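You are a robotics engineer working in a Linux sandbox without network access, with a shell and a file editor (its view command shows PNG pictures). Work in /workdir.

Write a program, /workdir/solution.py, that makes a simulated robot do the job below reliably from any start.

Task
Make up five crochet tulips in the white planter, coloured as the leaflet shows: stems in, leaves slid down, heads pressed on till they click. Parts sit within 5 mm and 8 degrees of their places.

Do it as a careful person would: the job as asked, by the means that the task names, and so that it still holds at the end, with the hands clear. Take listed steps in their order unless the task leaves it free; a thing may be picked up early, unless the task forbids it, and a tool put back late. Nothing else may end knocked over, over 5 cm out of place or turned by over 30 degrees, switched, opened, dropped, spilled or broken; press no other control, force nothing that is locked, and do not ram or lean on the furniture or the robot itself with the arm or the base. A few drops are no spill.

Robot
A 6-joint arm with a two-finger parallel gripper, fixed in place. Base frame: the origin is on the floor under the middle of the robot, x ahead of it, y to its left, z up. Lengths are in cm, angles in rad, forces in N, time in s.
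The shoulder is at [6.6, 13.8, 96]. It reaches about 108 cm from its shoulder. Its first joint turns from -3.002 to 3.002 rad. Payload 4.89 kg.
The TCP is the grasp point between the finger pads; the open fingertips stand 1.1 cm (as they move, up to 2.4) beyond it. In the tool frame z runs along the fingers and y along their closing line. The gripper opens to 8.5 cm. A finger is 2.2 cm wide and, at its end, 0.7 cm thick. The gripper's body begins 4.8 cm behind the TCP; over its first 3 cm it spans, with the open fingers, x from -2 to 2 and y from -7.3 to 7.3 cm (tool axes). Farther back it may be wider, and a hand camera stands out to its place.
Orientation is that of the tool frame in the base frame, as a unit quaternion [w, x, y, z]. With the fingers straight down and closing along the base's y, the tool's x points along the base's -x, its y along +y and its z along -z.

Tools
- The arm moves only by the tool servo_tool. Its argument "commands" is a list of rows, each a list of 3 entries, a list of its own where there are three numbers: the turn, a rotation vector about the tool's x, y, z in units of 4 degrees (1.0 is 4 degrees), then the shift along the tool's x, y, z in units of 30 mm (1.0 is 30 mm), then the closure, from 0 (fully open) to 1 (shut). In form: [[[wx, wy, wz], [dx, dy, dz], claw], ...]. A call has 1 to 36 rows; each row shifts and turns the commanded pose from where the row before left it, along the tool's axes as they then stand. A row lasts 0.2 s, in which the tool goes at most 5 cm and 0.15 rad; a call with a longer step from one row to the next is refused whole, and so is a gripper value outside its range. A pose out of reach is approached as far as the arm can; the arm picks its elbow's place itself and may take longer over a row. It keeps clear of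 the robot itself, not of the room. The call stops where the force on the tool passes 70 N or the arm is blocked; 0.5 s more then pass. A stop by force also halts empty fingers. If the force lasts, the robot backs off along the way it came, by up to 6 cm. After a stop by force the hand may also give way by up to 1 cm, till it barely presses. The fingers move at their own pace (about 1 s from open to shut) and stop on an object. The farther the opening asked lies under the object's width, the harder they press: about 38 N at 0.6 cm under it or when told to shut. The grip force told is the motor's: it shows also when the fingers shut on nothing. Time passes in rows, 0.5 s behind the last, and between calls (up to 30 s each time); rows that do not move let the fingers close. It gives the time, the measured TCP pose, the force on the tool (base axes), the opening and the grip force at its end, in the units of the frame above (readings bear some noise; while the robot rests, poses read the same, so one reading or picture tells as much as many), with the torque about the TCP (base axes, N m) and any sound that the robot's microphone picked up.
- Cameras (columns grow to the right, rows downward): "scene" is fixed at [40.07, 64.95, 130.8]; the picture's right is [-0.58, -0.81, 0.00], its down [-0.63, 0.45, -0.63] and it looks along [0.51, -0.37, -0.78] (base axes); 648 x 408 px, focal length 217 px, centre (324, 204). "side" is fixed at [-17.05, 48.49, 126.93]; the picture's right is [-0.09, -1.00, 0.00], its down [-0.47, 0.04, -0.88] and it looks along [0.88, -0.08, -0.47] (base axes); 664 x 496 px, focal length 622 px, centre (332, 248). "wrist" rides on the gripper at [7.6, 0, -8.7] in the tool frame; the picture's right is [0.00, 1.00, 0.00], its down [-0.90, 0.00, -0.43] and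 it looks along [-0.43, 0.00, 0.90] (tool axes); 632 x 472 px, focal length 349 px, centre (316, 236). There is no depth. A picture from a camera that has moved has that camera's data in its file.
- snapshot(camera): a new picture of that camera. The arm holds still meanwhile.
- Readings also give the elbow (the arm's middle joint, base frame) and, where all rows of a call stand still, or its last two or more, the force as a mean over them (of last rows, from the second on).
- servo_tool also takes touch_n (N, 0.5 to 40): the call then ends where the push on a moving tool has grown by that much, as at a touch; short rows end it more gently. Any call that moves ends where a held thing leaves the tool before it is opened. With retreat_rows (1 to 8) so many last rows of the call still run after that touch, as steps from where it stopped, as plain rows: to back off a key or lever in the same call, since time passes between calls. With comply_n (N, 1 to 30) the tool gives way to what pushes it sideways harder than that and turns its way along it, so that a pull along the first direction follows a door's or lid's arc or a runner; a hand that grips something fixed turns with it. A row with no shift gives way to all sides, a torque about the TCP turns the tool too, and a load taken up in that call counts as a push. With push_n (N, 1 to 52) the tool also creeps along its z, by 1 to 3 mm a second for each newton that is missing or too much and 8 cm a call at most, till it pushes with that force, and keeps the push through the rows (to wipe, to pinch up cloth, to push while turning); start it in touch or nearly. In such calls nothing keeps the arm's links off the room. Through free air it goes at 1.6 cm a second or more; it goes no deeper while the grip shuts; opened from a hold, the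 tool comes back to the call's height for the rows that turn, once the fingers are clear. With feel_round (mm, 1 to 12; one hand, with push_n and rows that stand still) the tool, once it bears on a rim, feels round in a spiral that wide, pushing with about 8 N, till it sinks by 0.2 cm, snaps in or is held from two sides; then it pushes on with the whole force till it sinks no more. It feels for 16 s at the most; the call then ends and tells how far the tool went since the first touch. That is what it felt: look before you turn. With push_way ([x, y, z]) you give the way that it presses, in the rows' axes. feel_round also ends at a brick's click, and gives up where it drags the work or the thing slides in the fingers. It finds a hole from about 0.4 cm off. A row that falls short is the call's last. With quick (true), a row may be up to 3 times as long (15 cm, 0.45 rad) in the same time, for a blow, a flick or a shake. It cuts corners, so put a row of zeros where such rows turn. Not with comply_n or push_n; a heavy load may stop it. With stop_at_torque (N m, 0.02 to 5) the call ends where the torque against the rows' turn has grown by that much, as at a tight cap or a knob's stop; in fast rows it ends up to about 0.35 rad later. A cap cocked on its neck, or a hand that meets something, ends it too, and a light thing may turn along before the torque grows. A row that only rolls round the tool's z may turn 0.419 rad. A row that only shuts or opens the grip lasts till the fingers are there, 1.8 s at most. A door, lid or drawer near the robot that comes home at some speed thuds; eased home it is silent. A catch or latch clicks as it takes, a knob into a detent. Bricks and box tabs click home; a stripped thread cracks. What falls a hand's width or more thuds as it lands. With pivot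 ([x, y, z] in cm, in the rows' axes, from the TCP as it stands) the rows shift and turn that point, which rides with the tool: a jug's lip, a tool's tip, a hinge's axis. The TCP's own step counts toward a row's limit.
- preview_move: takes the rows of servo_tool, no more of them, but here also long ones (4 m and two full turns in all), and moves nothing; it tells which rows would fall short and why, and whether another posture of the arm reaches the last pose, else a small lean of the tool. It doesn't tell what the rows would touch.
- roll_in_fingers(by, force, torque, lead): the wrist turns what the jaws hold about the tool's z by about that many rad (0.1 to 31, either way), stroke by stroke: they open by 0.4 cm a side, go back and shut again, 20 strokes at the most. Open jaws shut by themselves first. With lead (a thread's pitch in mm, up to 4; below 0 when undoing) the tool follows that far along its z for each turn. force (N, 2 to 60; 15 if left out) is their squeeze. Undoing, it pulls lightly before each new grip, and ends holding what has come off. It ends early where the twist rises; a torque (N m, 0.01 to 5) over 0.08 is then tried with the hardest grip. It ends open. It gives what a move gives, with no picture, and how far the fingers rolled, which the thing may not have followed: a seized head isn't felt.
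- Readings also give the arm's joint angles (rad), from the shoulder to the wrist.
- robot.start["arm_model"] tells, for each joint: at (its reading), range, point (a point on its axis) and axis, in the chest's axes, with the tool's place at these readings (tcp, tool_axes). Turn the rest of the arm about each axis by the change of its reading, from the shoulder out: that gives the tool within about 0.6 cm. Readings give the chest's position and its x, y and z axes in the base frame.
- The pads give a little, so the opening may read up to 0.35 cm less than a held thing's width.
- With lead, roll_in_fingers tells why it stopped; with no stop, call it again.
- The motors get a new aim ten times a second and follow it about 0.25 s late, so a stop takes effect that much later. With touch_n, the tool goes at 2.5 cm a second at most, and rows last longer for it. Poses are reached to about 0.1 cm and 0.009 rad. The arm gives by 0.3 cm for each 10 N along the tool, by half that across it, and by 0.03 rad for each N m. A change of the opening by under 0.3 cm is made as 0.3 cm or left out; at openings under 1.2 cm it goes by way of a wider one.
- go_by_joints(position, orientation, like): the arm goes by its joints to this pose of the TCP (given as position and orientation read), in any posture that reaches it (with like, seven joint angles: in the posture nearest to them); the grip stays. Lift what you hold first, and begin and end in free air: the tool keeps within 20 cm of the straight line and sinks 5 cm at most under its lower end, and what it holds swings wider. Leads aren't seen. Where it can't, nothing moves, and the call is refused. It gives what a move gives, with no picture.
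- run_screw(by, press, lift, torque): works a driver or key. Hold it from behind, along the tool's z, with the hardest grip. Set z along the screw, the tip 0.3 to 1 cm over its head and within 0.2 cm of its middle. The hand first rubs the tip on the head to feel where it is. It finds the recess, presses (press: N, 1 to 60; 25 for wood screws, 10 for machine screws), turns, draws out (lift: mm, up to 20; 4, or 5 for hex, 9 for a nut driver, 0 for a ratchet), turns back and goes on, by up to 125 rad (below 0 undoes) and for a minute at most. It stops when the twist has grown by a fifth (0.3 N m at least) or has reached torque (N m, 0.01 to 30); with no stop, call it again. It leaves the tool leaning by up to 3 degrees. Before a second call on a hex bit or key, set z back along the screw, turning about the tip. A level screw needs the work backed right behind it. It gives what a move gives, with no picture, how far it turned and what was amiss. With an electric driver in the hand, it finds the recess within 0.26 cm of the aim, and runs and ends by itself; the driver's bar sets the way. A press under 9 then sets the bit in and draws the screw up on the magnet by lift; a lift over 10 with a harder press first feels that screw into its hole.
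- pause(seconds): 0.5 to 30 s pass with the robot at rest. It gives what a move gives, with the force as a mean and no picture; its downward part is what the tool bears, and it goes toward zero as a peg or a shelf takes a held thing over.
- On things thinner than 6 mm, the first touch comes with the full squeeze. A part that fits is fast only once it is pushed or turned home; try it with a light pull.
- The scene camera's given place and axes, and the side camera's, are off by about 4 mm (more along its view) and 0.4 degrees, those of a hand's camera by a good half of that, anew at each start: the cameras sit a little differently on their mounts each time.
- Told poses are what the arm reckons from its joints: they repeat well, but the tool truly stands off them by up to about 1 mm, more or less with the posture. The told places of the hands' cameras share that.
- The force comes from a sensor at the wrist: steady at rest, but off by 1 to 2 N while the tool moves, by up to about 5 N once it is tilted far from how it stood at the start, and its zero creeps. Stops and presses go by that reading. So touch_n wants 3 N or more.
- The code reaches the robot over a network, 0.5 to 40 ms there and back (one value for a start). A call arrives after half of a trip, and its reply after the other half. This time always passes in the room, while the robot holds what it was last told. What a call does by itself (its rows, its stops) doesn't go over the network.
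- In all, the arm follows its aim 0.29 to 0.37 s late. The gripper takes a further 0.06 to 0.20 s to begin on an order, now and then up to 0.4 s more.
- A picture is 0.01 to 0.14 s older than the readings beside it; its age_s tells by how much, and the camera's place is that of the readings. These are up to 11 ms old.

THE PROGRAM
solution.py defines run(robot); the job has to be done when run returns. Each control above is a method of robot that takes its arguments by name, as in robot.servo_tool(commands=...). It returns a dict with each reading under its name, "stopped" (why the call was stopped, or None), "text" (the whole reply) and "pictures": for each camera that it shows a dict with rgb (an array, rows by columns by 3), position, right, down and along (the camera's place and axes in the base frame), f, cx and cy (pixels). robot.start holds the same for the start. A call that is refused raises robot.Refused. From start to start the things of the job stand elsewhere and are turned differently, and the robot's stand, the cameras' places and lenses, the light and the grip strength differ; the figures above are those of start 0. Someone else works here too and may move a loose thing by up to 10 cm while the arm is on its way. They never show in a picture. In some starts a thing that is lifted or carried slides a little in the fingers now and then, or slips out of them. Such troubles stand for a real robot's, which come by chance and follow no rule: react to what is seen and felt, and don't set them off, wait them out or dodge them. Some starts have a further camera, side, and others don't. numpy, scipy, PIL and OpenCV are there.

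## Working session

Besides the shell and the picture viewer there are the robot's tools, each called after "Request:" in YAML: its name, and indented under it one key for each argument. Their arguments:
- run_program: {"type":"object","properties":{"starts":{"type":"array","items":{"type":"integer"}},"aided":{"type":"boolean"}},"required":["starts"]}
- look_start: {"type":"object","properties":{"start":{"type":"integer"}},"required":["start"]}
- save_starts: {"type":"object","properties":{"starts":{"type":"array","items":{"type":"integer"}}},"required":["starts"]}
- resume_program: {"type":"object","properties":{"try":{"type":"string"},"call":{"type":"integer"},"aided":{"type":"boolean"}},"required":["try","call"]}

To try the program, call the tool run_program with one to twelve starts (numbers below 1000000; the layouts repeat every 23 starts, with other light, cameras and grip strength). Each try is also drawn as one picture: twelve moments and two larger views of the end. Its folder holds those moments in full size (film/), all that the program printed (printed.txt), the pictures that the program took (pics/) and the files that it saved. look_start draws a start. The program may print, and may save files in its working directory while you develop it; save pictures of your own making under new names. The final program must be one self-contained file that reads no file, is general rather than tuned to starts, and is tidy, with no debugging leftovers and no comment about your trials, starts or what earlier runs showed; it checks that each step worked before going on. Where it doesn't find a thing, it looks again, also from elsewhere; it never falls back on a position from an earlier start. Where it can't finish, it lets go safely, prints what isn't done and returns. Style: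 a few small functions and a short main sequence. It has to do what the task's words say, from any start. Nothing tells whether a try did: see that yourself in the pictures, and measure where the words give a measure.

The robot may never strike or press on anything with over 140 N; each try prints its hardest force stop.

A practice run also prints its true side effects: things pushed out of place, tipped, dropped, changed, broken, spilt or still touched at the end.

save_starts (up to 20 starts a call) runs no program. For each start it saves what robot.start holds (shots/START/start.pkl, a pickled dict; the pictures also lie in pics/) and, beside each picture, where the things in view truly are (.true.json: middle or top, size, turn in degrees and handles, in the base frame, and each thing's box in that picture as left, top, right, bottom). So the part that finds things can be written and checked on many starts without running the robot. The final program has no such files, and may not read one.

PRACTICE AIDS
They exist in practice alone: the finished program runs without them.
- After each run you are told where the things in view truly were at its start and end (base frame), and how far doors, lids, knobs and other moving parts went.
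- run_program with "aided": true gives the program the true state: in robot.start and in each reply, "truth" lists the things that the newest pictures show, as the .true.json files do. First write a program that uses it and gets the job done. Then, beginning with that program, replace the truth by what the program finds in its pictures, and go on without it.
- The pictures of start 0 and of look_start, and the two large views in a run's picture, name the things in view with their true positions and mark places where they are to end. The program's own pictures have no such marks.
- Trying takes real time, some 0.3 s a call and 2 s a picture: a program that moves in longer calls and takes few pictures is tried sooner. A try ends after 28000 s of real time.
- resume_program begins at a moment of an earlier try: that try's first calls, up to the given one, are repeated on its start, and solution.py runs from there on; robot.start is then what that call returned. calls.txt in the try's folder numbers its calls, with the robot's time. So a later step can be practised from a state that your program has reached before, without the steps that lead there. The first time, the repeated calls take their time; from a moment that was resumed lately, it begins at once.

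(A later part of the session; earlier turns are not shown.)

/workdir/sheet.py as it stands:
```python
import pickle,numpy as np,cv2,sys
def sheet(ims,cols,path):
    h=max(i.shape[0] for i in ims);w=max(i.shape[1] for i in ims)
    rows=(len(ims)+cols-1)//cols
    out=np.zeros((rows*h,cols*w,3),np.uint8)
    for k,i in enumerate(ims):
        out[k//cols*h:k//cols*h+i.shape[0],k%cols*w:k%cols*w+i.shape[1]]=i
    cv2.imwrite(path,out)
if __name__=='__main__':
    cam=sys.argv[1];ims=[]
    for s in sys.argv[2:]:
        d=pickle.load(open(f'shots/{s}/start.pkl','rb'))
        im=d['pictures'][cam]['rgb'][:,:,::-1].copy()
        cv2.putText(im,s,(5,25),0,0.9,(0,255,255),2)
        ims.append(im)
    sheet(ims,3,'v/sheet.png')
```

View /workdir/v/sheet.png

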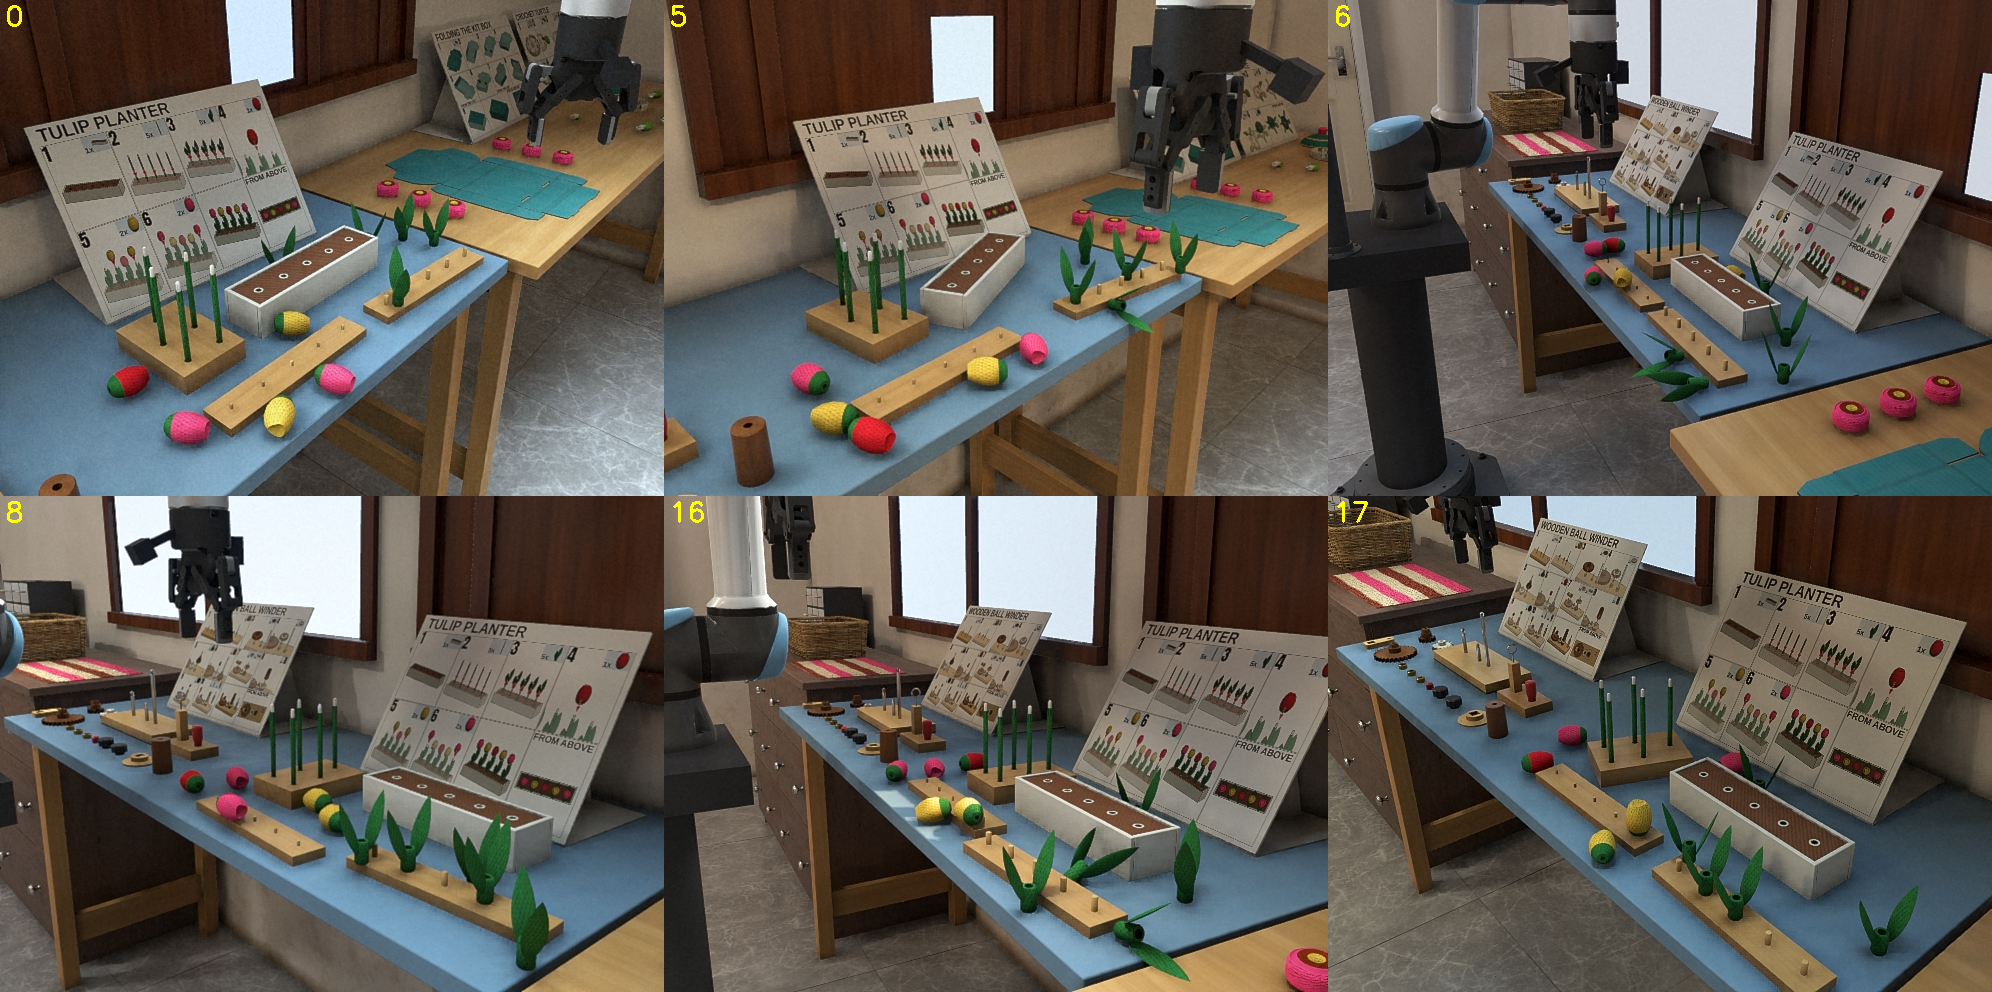

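```bash
cd /workdir && cat > solution.py <<'E'
import numpy as np, cv2, pickle
from scipy.spatial.transform import Rotation as Rot
def unit(v): v=np.asarray(v,float); return v/np.linalg.norm(v)
def pose(r):
    w,x,y,z=r['orientation']; return np.array(r['position'],float),Rot.from_quat([x,y,z,w]).as_matrix()
class A:
    def __init__(s,robot): s.r=robot; s.last=robot.start; s.claw=0
    def move(s,p,R,claw=None,**k):
        if claw is not None: s.claw=claw
        p0,R0=pose(s.last)
        rv=Rot.from_matrix(R0.T@R).as_rotvec()
        n=int(max(1,np.ceil(np.linalg.norm(p-p0)/3),np.ceil(np.linalg.norm(rv)/0.12)))
        rows=[];Rc=R0
        for i in range(n):
            rows.append([list(rv/n/np.radians(4)),list(Rc.T@(p-p0)/n/3),s.claw])
            Rc=Rc@Rot.from_rotvec(rv/n).as_matrix()
        for i in range(0,n,36): s.last=s.r.servo_tool(commands=rows[i:i+36],**k)
        p1,R1=pose(s.last)
        print('move err',np.round(p1-p,3),np.round(Rot.from_matrix(R.T@R1).as_rotvec(),4),s.last['stopped'],s.last['clock'],list(s.last.get('pictures',{})))
    def look(s,target,along,right,dist):
        along=unit(along); right=unit(right-along*np.dot(right,along)); down=np.cross(along,right)
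        C=np.stack([right,down,along],1)
        Ct=np.stack([[0,1,0],[-0.9027,0,-0.4303],[-0.4303,0,0.9027]],1)
        R=C@Ct.T
        p=np.array(target)-along*dist-R@np.array([7.6,0,-8.7])
        s.move(p,Rot.from_matrix(R).as_matrix())
        r=s.r.snapshot(camera='wrist'); return r
def run(robot):
    a=A(robot)
    T=robot.start['truth']; print(T[0] if isinstance(T,list) else T)
    c=np.array([67.2,45.3,74.]); u=unit([1,-1,0]); v=unit([1,1,0]); z=np.array([0,0,1.])
    r=a.look(c+z*5,-z+0.3*v,-u,30)
    print(r['text']); print(r.keys())
    print(a.last['text'])
    a.look(c+z*5,-z+0.3*v,-u,20)
    a.look(c+v*20+z*14,-0.9*z+v,-u,24)
    a.look(c+v*17+z*8+u*8,-1.1*z+v,-u,17)
    a.look(c+z*5,-z+0.3*v,-u,32)
    a.look(c-u*23+z*12,-z+0.6*v,-u,20)
    a.look(c-u*23-v*14+z*2,-z+0.6*v,-u,19)
    a.look(c+u*4-v*14+z*5,-z+0.6*v,-u,19)
    a.look(c+u*23-v*3+z*5,-z+0.6*v,-u,19)
E
```

```text
(no output)
```

Request:
run_program:
  starts: [0]
  aided: true

```text
start 0: the program ran to its end; ended at 19 s after 18 calls; force stops 0; side effects: none; picture: runs/004_start0/film.png
truly, at the start (base frame, cm): white planter middle [67.2, 45.3, 76.7], turned -45.0 degrees; tulip stem middle [47.3, 61.4, 81.5], turned -135.0 degrees; leaf pair middle [72.3, 49.5, 78.1], turned -50.0 degrees; tulip stem middle [51.0, 57.7, 81.5], turned -135.0 degrees; leaf pair middle [60.0, 32.1, 79.5], turned -178.0 degrees; tulip stem middle [51.0, 65.1, 81.5], turned -135.0 degrees; leaf pair middle [80.9, 33.8, 78.1], turned -128.0 degrees; tulip stem middle [54.7, 61.4, 81.5], turned -135.0 degrees; leaf pair middle [83.4, 26.9, 78.1], turned -31.0 degrees; tulip stem middle [56.5, 66.9, 81.5], turned -135.0 degrees; leaf pair middle [80.8, 21.7, 78.1], turned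 131.0 degrees; pink tulip head middle [36.7, 60.5, 75.8], turned 78.0 degrees; yellow tulip head middle [55.9, 48.1, 75.8], turned 13.0 degrees; red tulip head middle [45.3, 68.7, 75.8], turned 129.0 degrees; yellow tulip head middle [37.8, 49.9, 75.8], turned -100.0 degrees; pink tulip head middle [43.6, 43.1, 75.8], turned 62.0 degrees
truly, at the end (base frame, cm): white planter middle [67.2, 45.3, 76.7], turned -45.0 degrees; tulip stem middle [47.3, 61.4, 81.5], turned -135.0 degrees; leaf pair middle [72.3, 49.5, 78.1], turned -50.0 degrees; tulip stem middle [51.0, 57.7, 81.5], turned -135.0 degrees; leaf pair middle [60.0, 32.1, 79.5], turned -178.0 degrees; tulip stem middle [51.0, 65.1, 81.5], turned -135.0 degrees; leaf pair middle [80.9, 33.8, 78.1], turned -128.0 degrees; tulip stem middle [54.7, 61.4, 81.5], turned -135.0 degrees; leaf pair middle [83.4, 26.9, 78.1], turned -31.0 degrees; tulip stem middle [56.5, 66.9, 81.5], turned -135.0 degrees; leaf pair middle [80.8, 21.7, 78.1], turned 131.0 degrees; pink tulip head middle [36.7, 60.5, 75.8], turned 78.0 degrees; yellow tulip head middle [55.9, 48.1, 75.8], turned 13.0 degrees; red tulip head middle [45.3, 68.7, 75.8], turned 129.0 degrees; yellow tulip head middle [37.8, 49.9, 75.8], turned -100.0 degrees; pink tulip head middle [43.6, 43.1, 75.8], turned 62.0 degrees
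{'name': 'white planter', 'centre': [67.2, 45.3, 76.7], 'size': [27.4, 7.4, 5.5], 'yaw': -45.0, 'tilt': 0, 'foot_top_z': [74.0, 79.5]}
move err [ 0.024 -0.006 -0.006] [ 0.0038 -0.0001 -0.0007] None 3.1 []
taken
dict_keys(['stopped', 'text', 'taken', 'truth', 'pictures'])
clock: 3.1
position: [65.5, 43.57, 97.97]
orientation: [-0.07, -0.382, 0.921, -0.031]
wrist_force: [-0.1, -0.4, -0.1]
moment: [0.06, -0.02, 0.0]
finger_gap: 8.51
grasp_force: 0.0
joint angles: [0.466, 0.702, 0.0, 0.998, 1.557, 1.621, -0.316]
elbow: [30.17, 13.0, 128.4]
joints allow a turn about the tool's z of: [3.316, -2.618]
chest position: [-0.01, 0.01, 95.99]
chest axes: [[1.0, 0.0001, 0.0], [-0.0001, 1.0, -0.0001], [0.0, 0.0001, 1.0]]
move err [-0.018 -0.018 -0.048] [ 0.0019 -0.0009 -0.0008] None 4.5 []
move err [0.051 0.021 0.019] [-0.0069  0.0001  0.0019] None 6.4 []
move err [ 0.017 -0.12   0.045] [ 0.0065 -0.0001  0.002 ] None 8.1 []
move err [ 0.021 -0.049  0.039] [-0.0004 -0.0062  0.0016] None 10.3 []
move err [-0.097  0.036  0.005] [-0.0026  0.0079  0.0007] None 12.6 []
move err [ 0.088  0.002 -0.007] [ 0.0018 -0.0033 -0.0021] None 14.4 []
move err [-0.013 -0.037 -0.027] [-0.0012  0.0042 -0.0012] None 17.1 []
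move err [-0.027 -0.01  -0.027] [-0.006  -0.     -0.0017] None 19.3 []
```

```bash
cd /workdir && ls runs runs/004_start0 runs/004_start0/pics && cat runs/004_start0/calls.txt | head -8 | cut -c1-200 && python3 -c "
import cv2,glob
from sheet import sheet
fs=sorted(glob.glob('runs/004_start0/pics/*wrist.png'))
print(fs)
sheet([cv2.imread(f) for f in fs[-9:]],3,'v/sheet.png')"
```

```text
runs:
002_start1
004_start0

runs/004_start0:
calls.txt
film
film.png
pics
printed.txt
solution.py

runs/004_start0/pics:
000_scene.json
000_scene.png
000_side.json
000_side.png
000_wrist.json
000_wrist.png
002_wrist.json
002_wrist.png
004_wrist.json
004_wrist.png
007_wrist.json
007_wrist.png
009_wrist.json
009_wrist.png
011_wrist.json
011_wrist.png
014_wrist.json
014_wrist.png
016_wrist.json
016_wrist.png
018_wrist.json
018_wrist.png
021_wrist.json
021_wrist.png
1 3.1 s servo_tool
2 3.1 s snapshot
3 4.5 s servo_tool
4 4.5 s snapshot
5 6.4 s servo_tool
6 6.4 s snapshot
7 8.1 s servo_tool
8 8.1 s snapshot
['runs/004_start0/pics/000_wrist.png', 'runs/004_start0/pics/002_wrist.png', 'runs/004_start0/pics/004_wrist.png', 'runs/004_start0/pics/007_wrist.png', 'runs/004_start0/pics/009_wrist.png', 'runs/004_start0/pics/011_wrist.png', 'runs/004_start0/pics/014_wrist.png', 'runs/004_start0/pics/016_wrist.png', 'runs/004_start0/pics/018_wrist.png', 'runs/004_start0/pics/021_wrist.png']
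```

View /workdir/v/sheet.png

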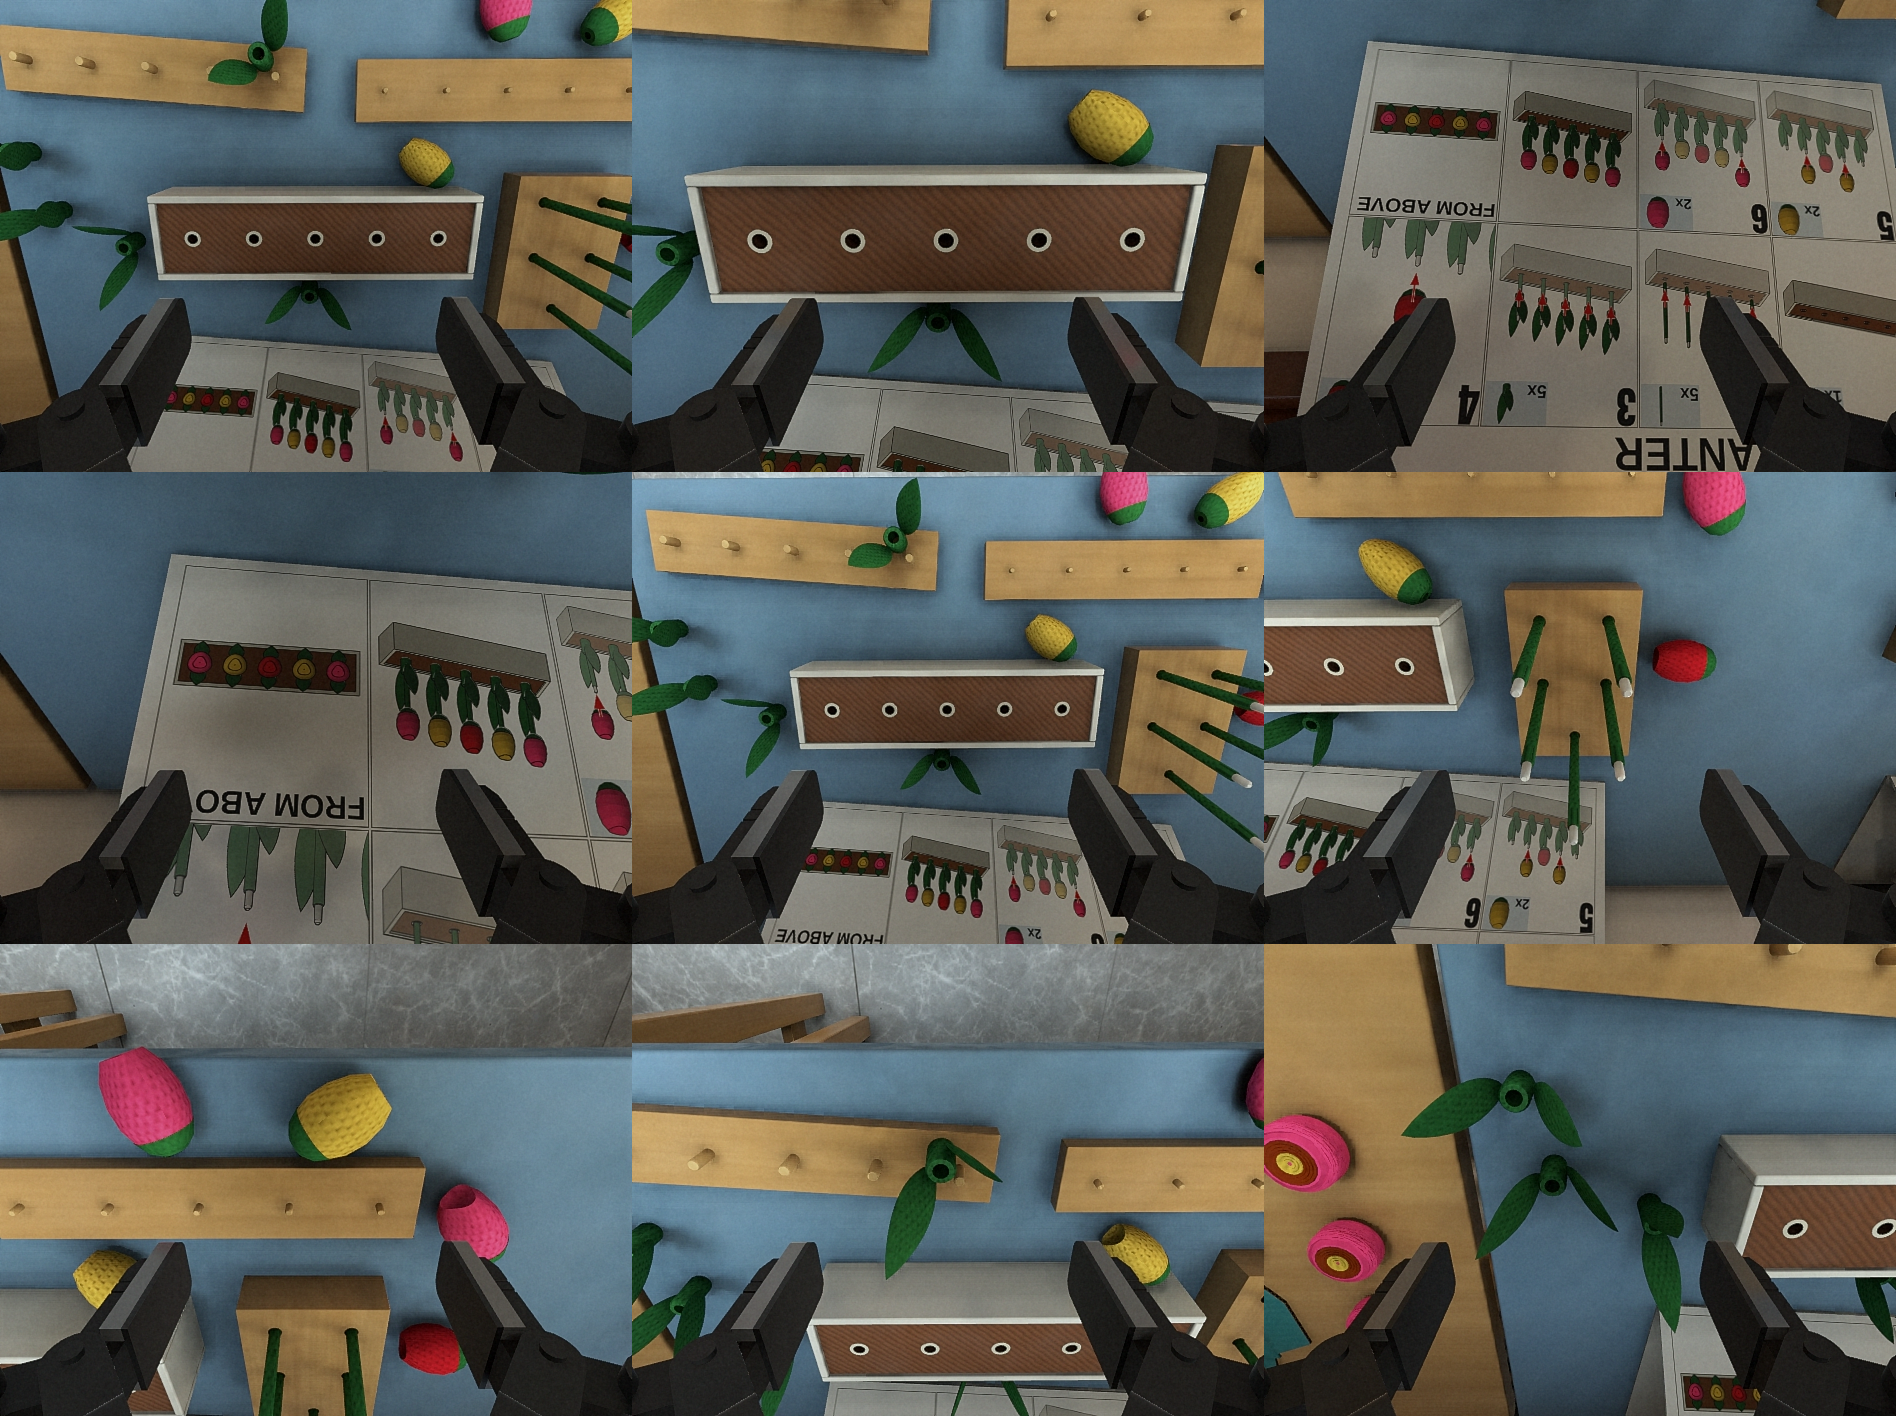

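View /workdir/runs/004_start0/film.png

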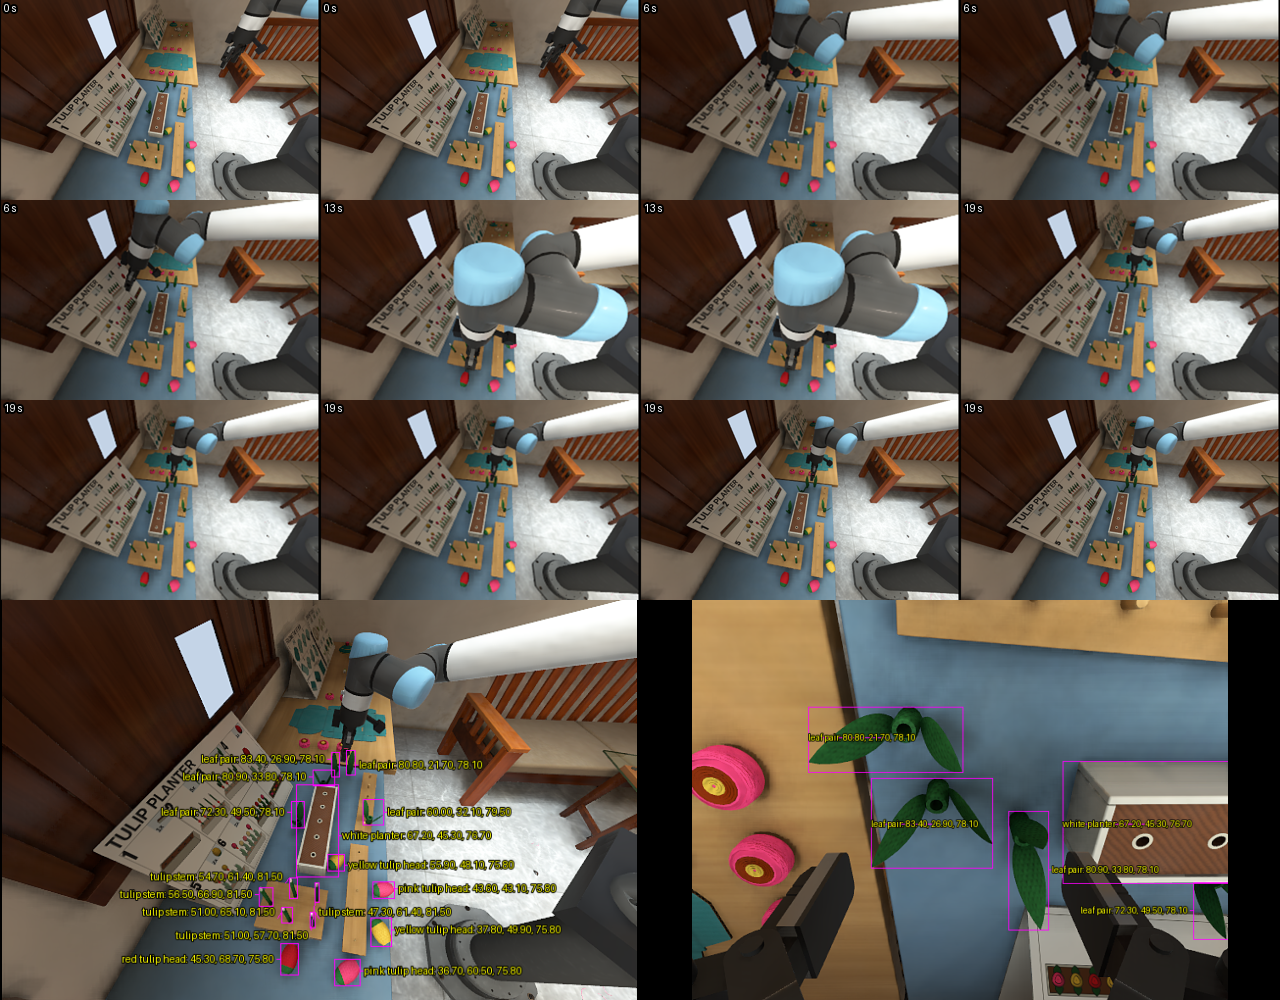

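```bash
cd /workdir && python3 -c "
import cv2,glob,numpy as np
from sheet import sheet
P='runs/004_start0/pics/%03d_wrist.png'
def c(n,x,y,w,h,s,rot=False,g=1.5):
    i=cv2.imread(P%n)[y:y+h,x:x+w]
    i=cv2.resize(i,None,fx=s,fy=s,interpolation=cv2.INTER_CUBIC)
    i=(255*(i/255.)**(1/g)).astype(np.uint8)
    return i[::-1,::-1].copy() if rot else i
sheet([c(9,165,140,200,130,4,True),c(9,365,140,200,160,4,True),c(7,230,225,200,150,4,True),c(4,215,270,160,120,5),c(21,120,100,260,200,3),c(16,270,110,133,110,6)],2,'v/sheet.png')"
```

```text
(no output)
```

View /workdir/v/sheet.png

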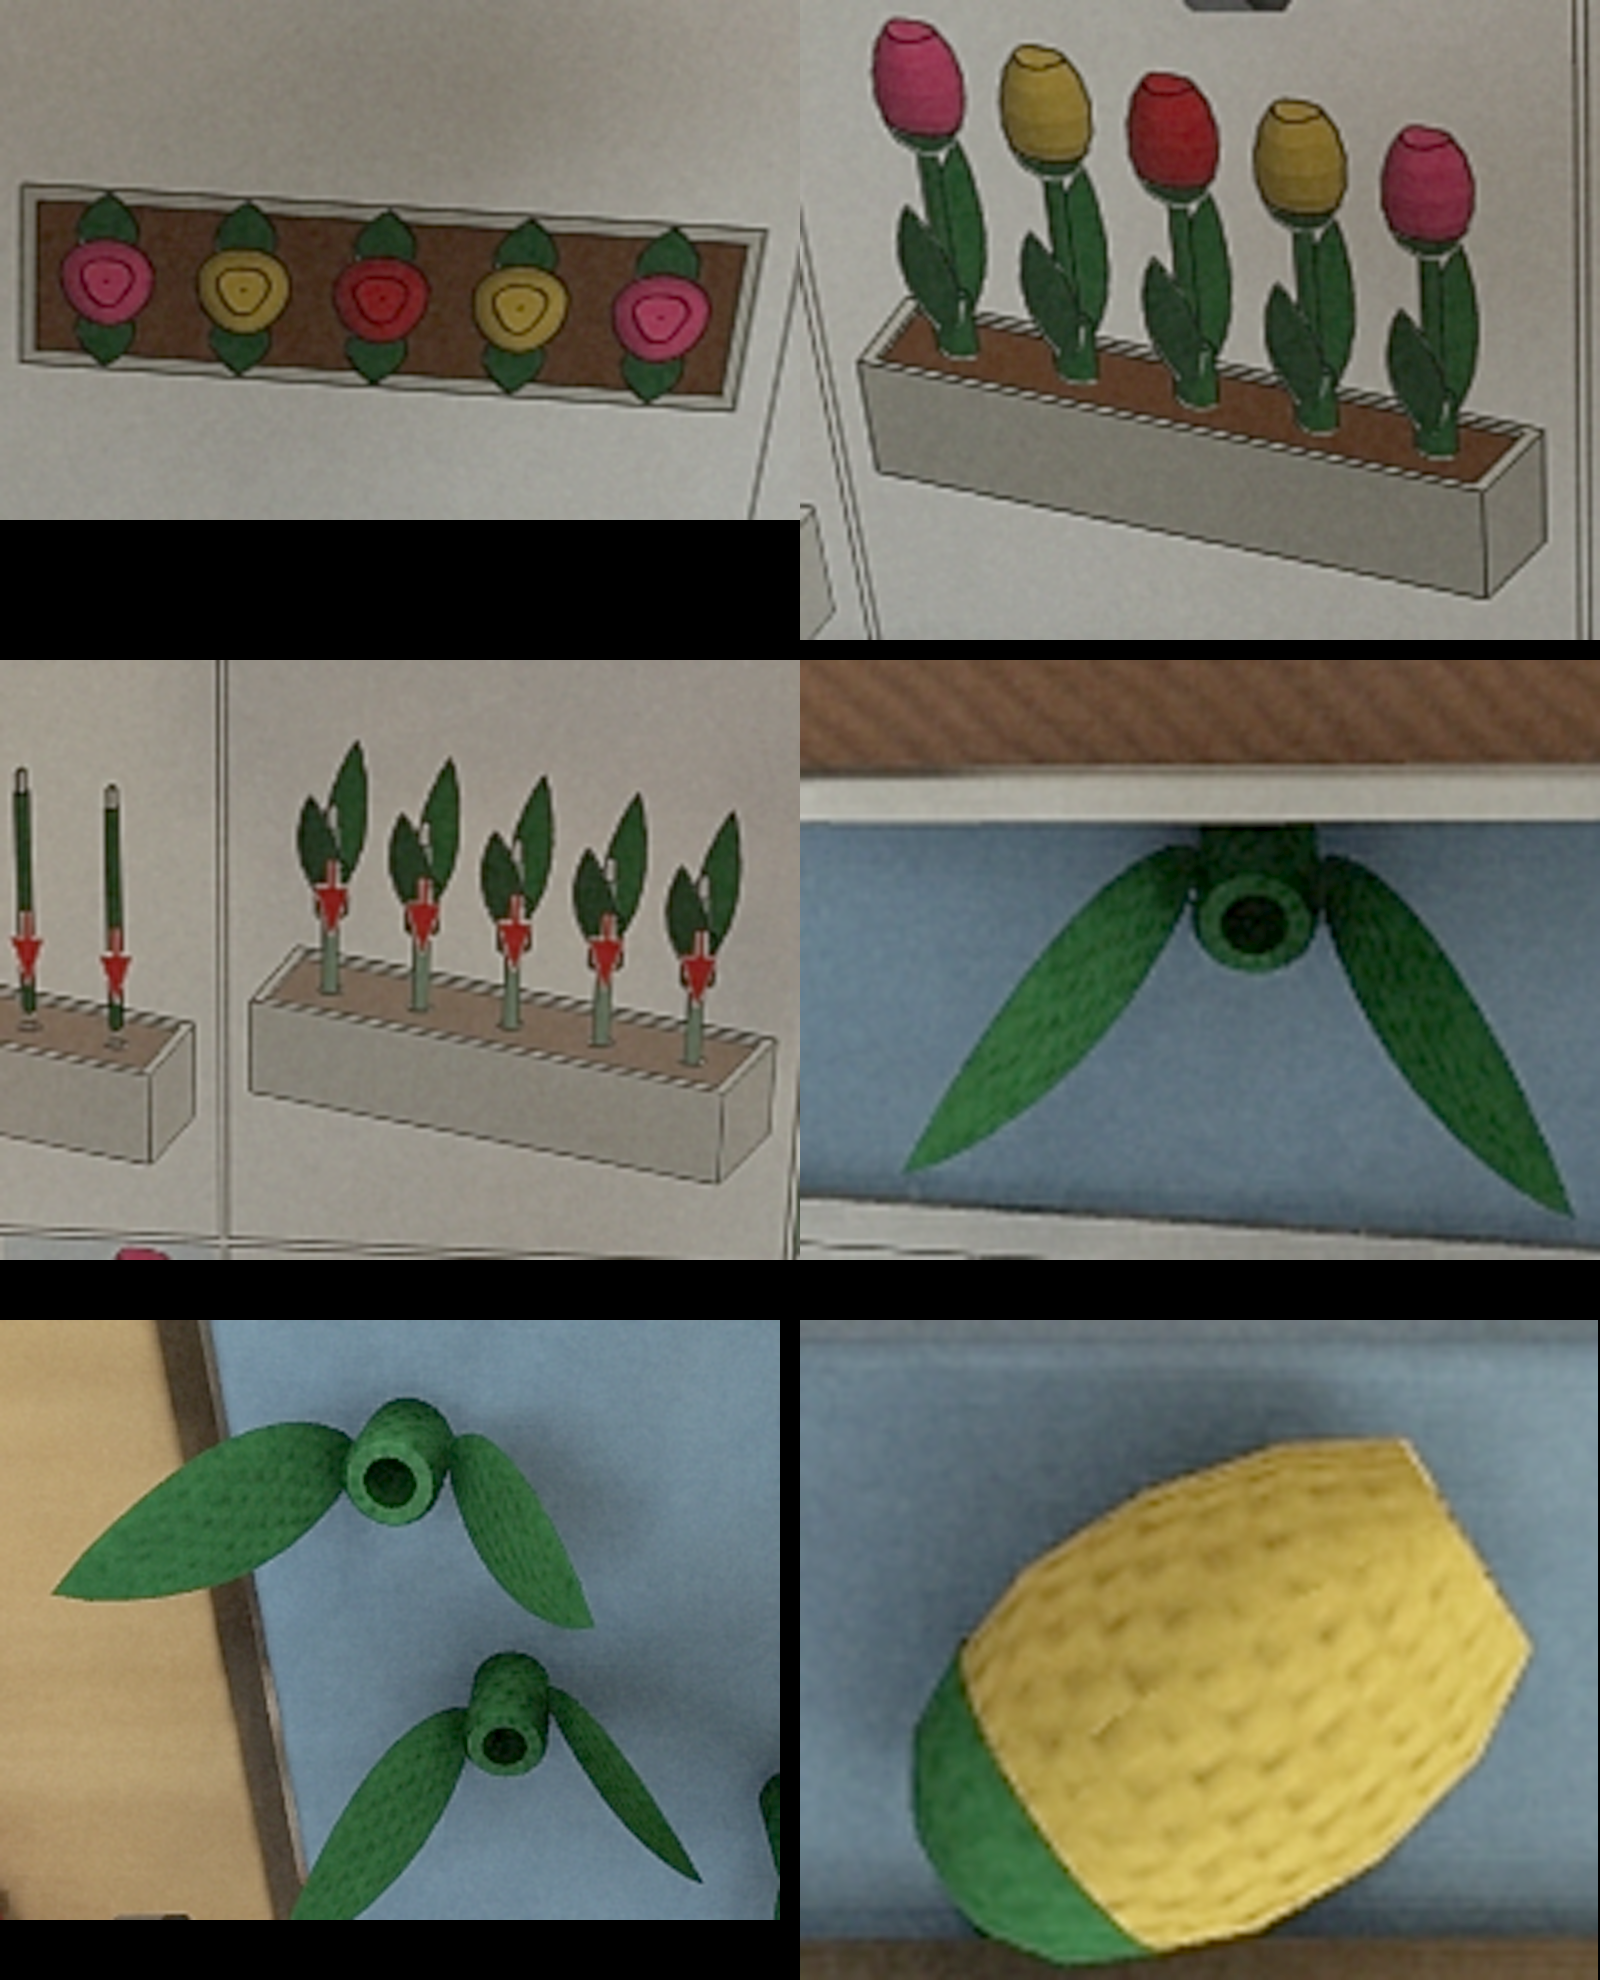

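```bash
cd /workdir && cp solution.py base0.py && python3 - <<'E'
s=open('base0.py').read()
s=s[:s.index('def run(robot)')]
open('lib0.py','w').write(s)
s+='''
def run(robot):
    a=A(robot)
    cam=robot.start['pictures']['side']
    p=cam['position']+cam['along']*45+cam['down']*9
    z=np.array(cam['down']); 
    def R(y): 
        y=unit(y-z*(y@z)); return np.stack([np.cross(y,z),y,z],1)
    a.move(np.array([45,30,105.]),pose(a.last)[1])
    a.move(p,R(-cam['right']))
    a.move(p,R(-cam['right']))
    out=[]
    for c in (0,0.3,0.55,0.7,0.8,0.9,1.0):
        a.last=robot.servo_tool(commands=[[[0,0,0],[0,0,0],c]]); a.claw=c
        print(c,a.last['finger_gap'],a.last['grasp_force'],a.last['clock'],a.last['position'])
        if c in (0,0.55,0.8,1.0):
            out.append((a.last,robot.snapshot(camera='side')['pictures']['side'],robot.snapshot(camera='wrist')['pictures']['wrist']))
    a.move(p,R(cam['along']))
    out.append((a.last,robot.snapshot(camera='side')['pictures']['side'],None))
    a.move(p,R(cam['along']),0)
    out.append((a.last,robot.snapshot(camera='side')['pictures']['side'],None))
    for k in range(6):
        r=robot.servo_tool(commands=[[[0,0,0],[0.01,0,0],0]]); print(r['position'],r['orientation'],r['clock'])
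    for k in range(3):
        r=robot.servo_tool(commands=[[[0,0,0],[0,0,0],0]]); print(r['position'],r['orientation'],r['clock'])
    for k in range(4):
        r=robot.servo_tool(commands=[[[0.05,0,0],[0,0,0],0]]); print(r['position'],r['orientation'],r['clock'])
    print(robot.preview_move(commands=[[[0,0,0],[0,0,30],0]]))
    print(r.keys())
    pickle.dump(out,open('grip.pkl','wb'))
'''
open('solution.py','w').write(s)
E
```

```text
(no output)
```

Request:
run_program:
  starts: [0]

```text
start 0: the program ran to its end; ended at 30 s after 36 calls; force stops 0; side effects: none; picture: runs/005_start0/film.png
truly, at the start (base frame, cm): white planter middle [67.2, 45.3, 76.7], turned -45.0 degrees; tulip stem middle [47.3, 61.4, 81.5], turned -135.0 degrees; leaf pair middle [72.3, 49.5, 78.1], turned -50.0 degrees; tulip stem middle [51.0, 57.7, 81.5], turned -135.0 degrees; leaf pair middle [60.0, 32.1, 79.5], turned -178.0 degrees; tulip stem middle [51.0, 65.1, 81.5], turned -135.0 degrees; leaf pair middle [80.9, 33.8, 78.1], turned -128.0 degrees; tulip stem middle [54.7, 61.4, 81.5], turned -135.0 degrees; leaf pair middle [83.4, 26.9, 78.1], turned -31.0 degrees; tulip stem middle [56.5, 66.9, 81.5], turned -135.0 degrees; leaf pair middle [80.8, 21.7, 78.1], turned 131.0 degrees; pink tulip head middle [36.7, 60.5, 75.8], turned 78.0 degrees; yellow tulip head middle [55.9, 48.1, 75.8], turned 13.0 degrees; red tulip head middle [45.3, 68.7, 75.8], turned 129.0 degrees; yellow tulip head middle [37.8, 49.9, 75.8], turned -100.0 degrees; pink tulip head middle [43.6, 43.1, 75.8], turned 62.0 degrees
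truly, at the end (base frame, cm): white planter middle [67.2, 45.3, 76.7], turned -45.0 degrees; tulip stem middle [47.3, 61.4, 81.5], turned -135.0 degrees; leaf pair middle [72.3, 49.5, 78.1], turned -50.0 degrees; tulip stem middle [51.0, 57.7, 81.5], turned -135.0 degrees; leaf pair middle [60.0, 32.1, 79.5], turned -178.0 degrees; tulip stem middle [51.0, 65.1, 81.5], turned -135.0 degrees; leaf pair middle [80.9, 33.8, 78.1], turned -128.0 degrees; tulip stem middle [54.7, 61.4, 81.5], turned -135.0 degrees; leaf pair middle [83.4, 26.9, 78.1], turned -31.0 degrees; tulip stem middle [56.5, 66.9, 81.5], turned -135.0 degrees; leaf pair middle [80.8, 21.7, 78.1], turned 131.0 degrees; pink tulip head middle [36.7, 60.5, 75.8], turned 78.0 degrees; yellow tulip head middle [55.9, 48.1, 75.8], turned 13.0 degrees; red tulip head middle [45.3, 68.7, 75.8], turned 129.0 degrees; yellow tulip head middle [37.8, 49.9, 75.8], turned -100.0 degrees; pink tulip head middle [43.6, 43.1, 75.8], turned 62.0 degrees
move err [-0.04  0.06  0.01] [ 0.002 -0.002  0.   ] None 2.3 []
move err [-0.024 -0.048  0.068] [-0.0002  0.0001 -0.0028] None 5.1 []
move err [ 0.076  0.032 -0.012] [-0.002   0.0022 -0.0032] None 6.0 []
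0 8.51 0.1 6.8 [18.39, 45.42, 97.81]
0.3 5.92 0.1 8.3 [18.39, 45.42, 97.81]
0.55 3.85 0.1 9.7 [18.39, 45.42, 97.81]
0.7 2.53 0.0 11.0 [18.39, 45.42, 97.81]
0.8 1.72 0.2 12.0 [18.39, 45.42, 97.81]
0.9 0.84 0.1 13.1 [18.39, 45.42, 97.81]
1.0 0.0 30.8 14.1 [18.39, 45.42, 97.81]
move err [-0.044 -0.018  0.028] [0.0013 0.0049 0.0078] None 17.6 []
move err [-0.014  0.081  0.038] [ 0.0023 -0.0024 -0.0035] None 19.1 []
[18.3, 45.48, 97.87] [-0.179, 0.714, 0.657, -0.165] 19.9
[18.3, 45.48, 97.86] [-0.179, 0.714, 0.657, -0.165] 20.8
[18.35, 45.54, 97.86] [-0.179, 0.714, 0.657, -0.165] 21.6
[18.35, 45.54, 97.87] [-0.179, 0.714, 0.657, -0.165] 22.5
[18.35, 45.54, 97.87] [-0.179, 0.714, 0.657, -0.165] 23.3
[18.35, 45.54, 97.87] [-0.179, 0.714, 0.657, -0.165] 24.1
[18.35, 45.54, 97.87] [-0.179, 0.714, 0.657, -0.165] 25.0
[18.35, 45.54, 97.87] [-0.179, 0.714, 0.657, -0.165] 25.8
[18.35, 45.54, 97.87] [-0.179, 0.714, 0.657, -0.165] 26.6
[18.35, 45.54, 97.87] [-0.179, 0.714, 0.657, -0.165] 27.5
[18.27, 45.62, 97.87] [-0.177, 0.714, 0.656, -0.168] 28.3
[18.28, 45.61, 97.87] [-0.182, 0.713, 0.655, -0.169] 29.1
[18.28, 45.61, 97.87] [-0.182, 0.713, 0.656, -0.17] 30.0
{'stopped': None, 'text': 'would fall short: row 1 (row 1: joint 6 at its end (1 is at the shoulder); short by 26.1 cm and 0.0 rad; no clear posture reaches the last pose from here; it does with the tool turned by [0.227, -0.017, -0.122] rad about the base axes)', 'would fall short': 'row 1 (row 1: joint 6 at its end (1 is at the shoulder); short by 26.1 cm and 0.0 rad; no clear posture reaches the last pose from here; it does with the tool turned by [0.227, -0.017, -0.122] rad about the base axes)', 'pictures': {}}
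dict_keys(['stopped', 'text', 'clock', 'position', 'orientation', 'wrist_force', 'moment', 'finger_gap', 'grasp_force', 'joint angles', 'elbow', "joints allow a turn about the tool's z of", 'chest position', 'chest axes', 'pictures'])
```

```bash
cd /workdir && ls runs/005_start0; cat > g.py <<'E'
import pickle,cv2,numpy as np
from lib0 import *
from sheet import sheet
o=pickle.load(open('runs/005_start0/grip.pkl','rb'))
ims=[]
for r,c,w in o:
    p,R=pose(r)
    im=(255*(c['rgb'][:,:,::-1]/255.)**0.55).astype(np.uint8)
    S=1.5
    im=cv2.resize(im,None,fx=S,fy=S,interpolation=cv2.INTER_CUBIC)
    def pr(x):
        d=p+R@np.array(x,float)-c['position']; z=d@c['along']
        return int(round((c['cx']+c['f']*(d@c['right'])/z)*S)),int(round((c['cy']+c['f']*(d@c['down'])/z)*S))
    ax=1 if abs(R[:,1]@c['right'])>0.7 else 0
    for a in range(-12,13,2):
        for z in range(-22,5,2):
            x=[0,0,z];x[ax]=a
            cv2.circle(im,pr(x),2 if a and z else 3,(0,255,255) if a and z else (0,0,255),-1)
    ims.append(im[:680,210:790])
sheet(ims,3,'v/sheet.png')
sheet([w['rgb'][:,:,::-1] for r,c,w in o[:4]],2,'v/s2.png')
E
python3 g.py
```

```text
calls.txt
film
film.png
grip.pkl
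pics
printed.txt
solution.py
```

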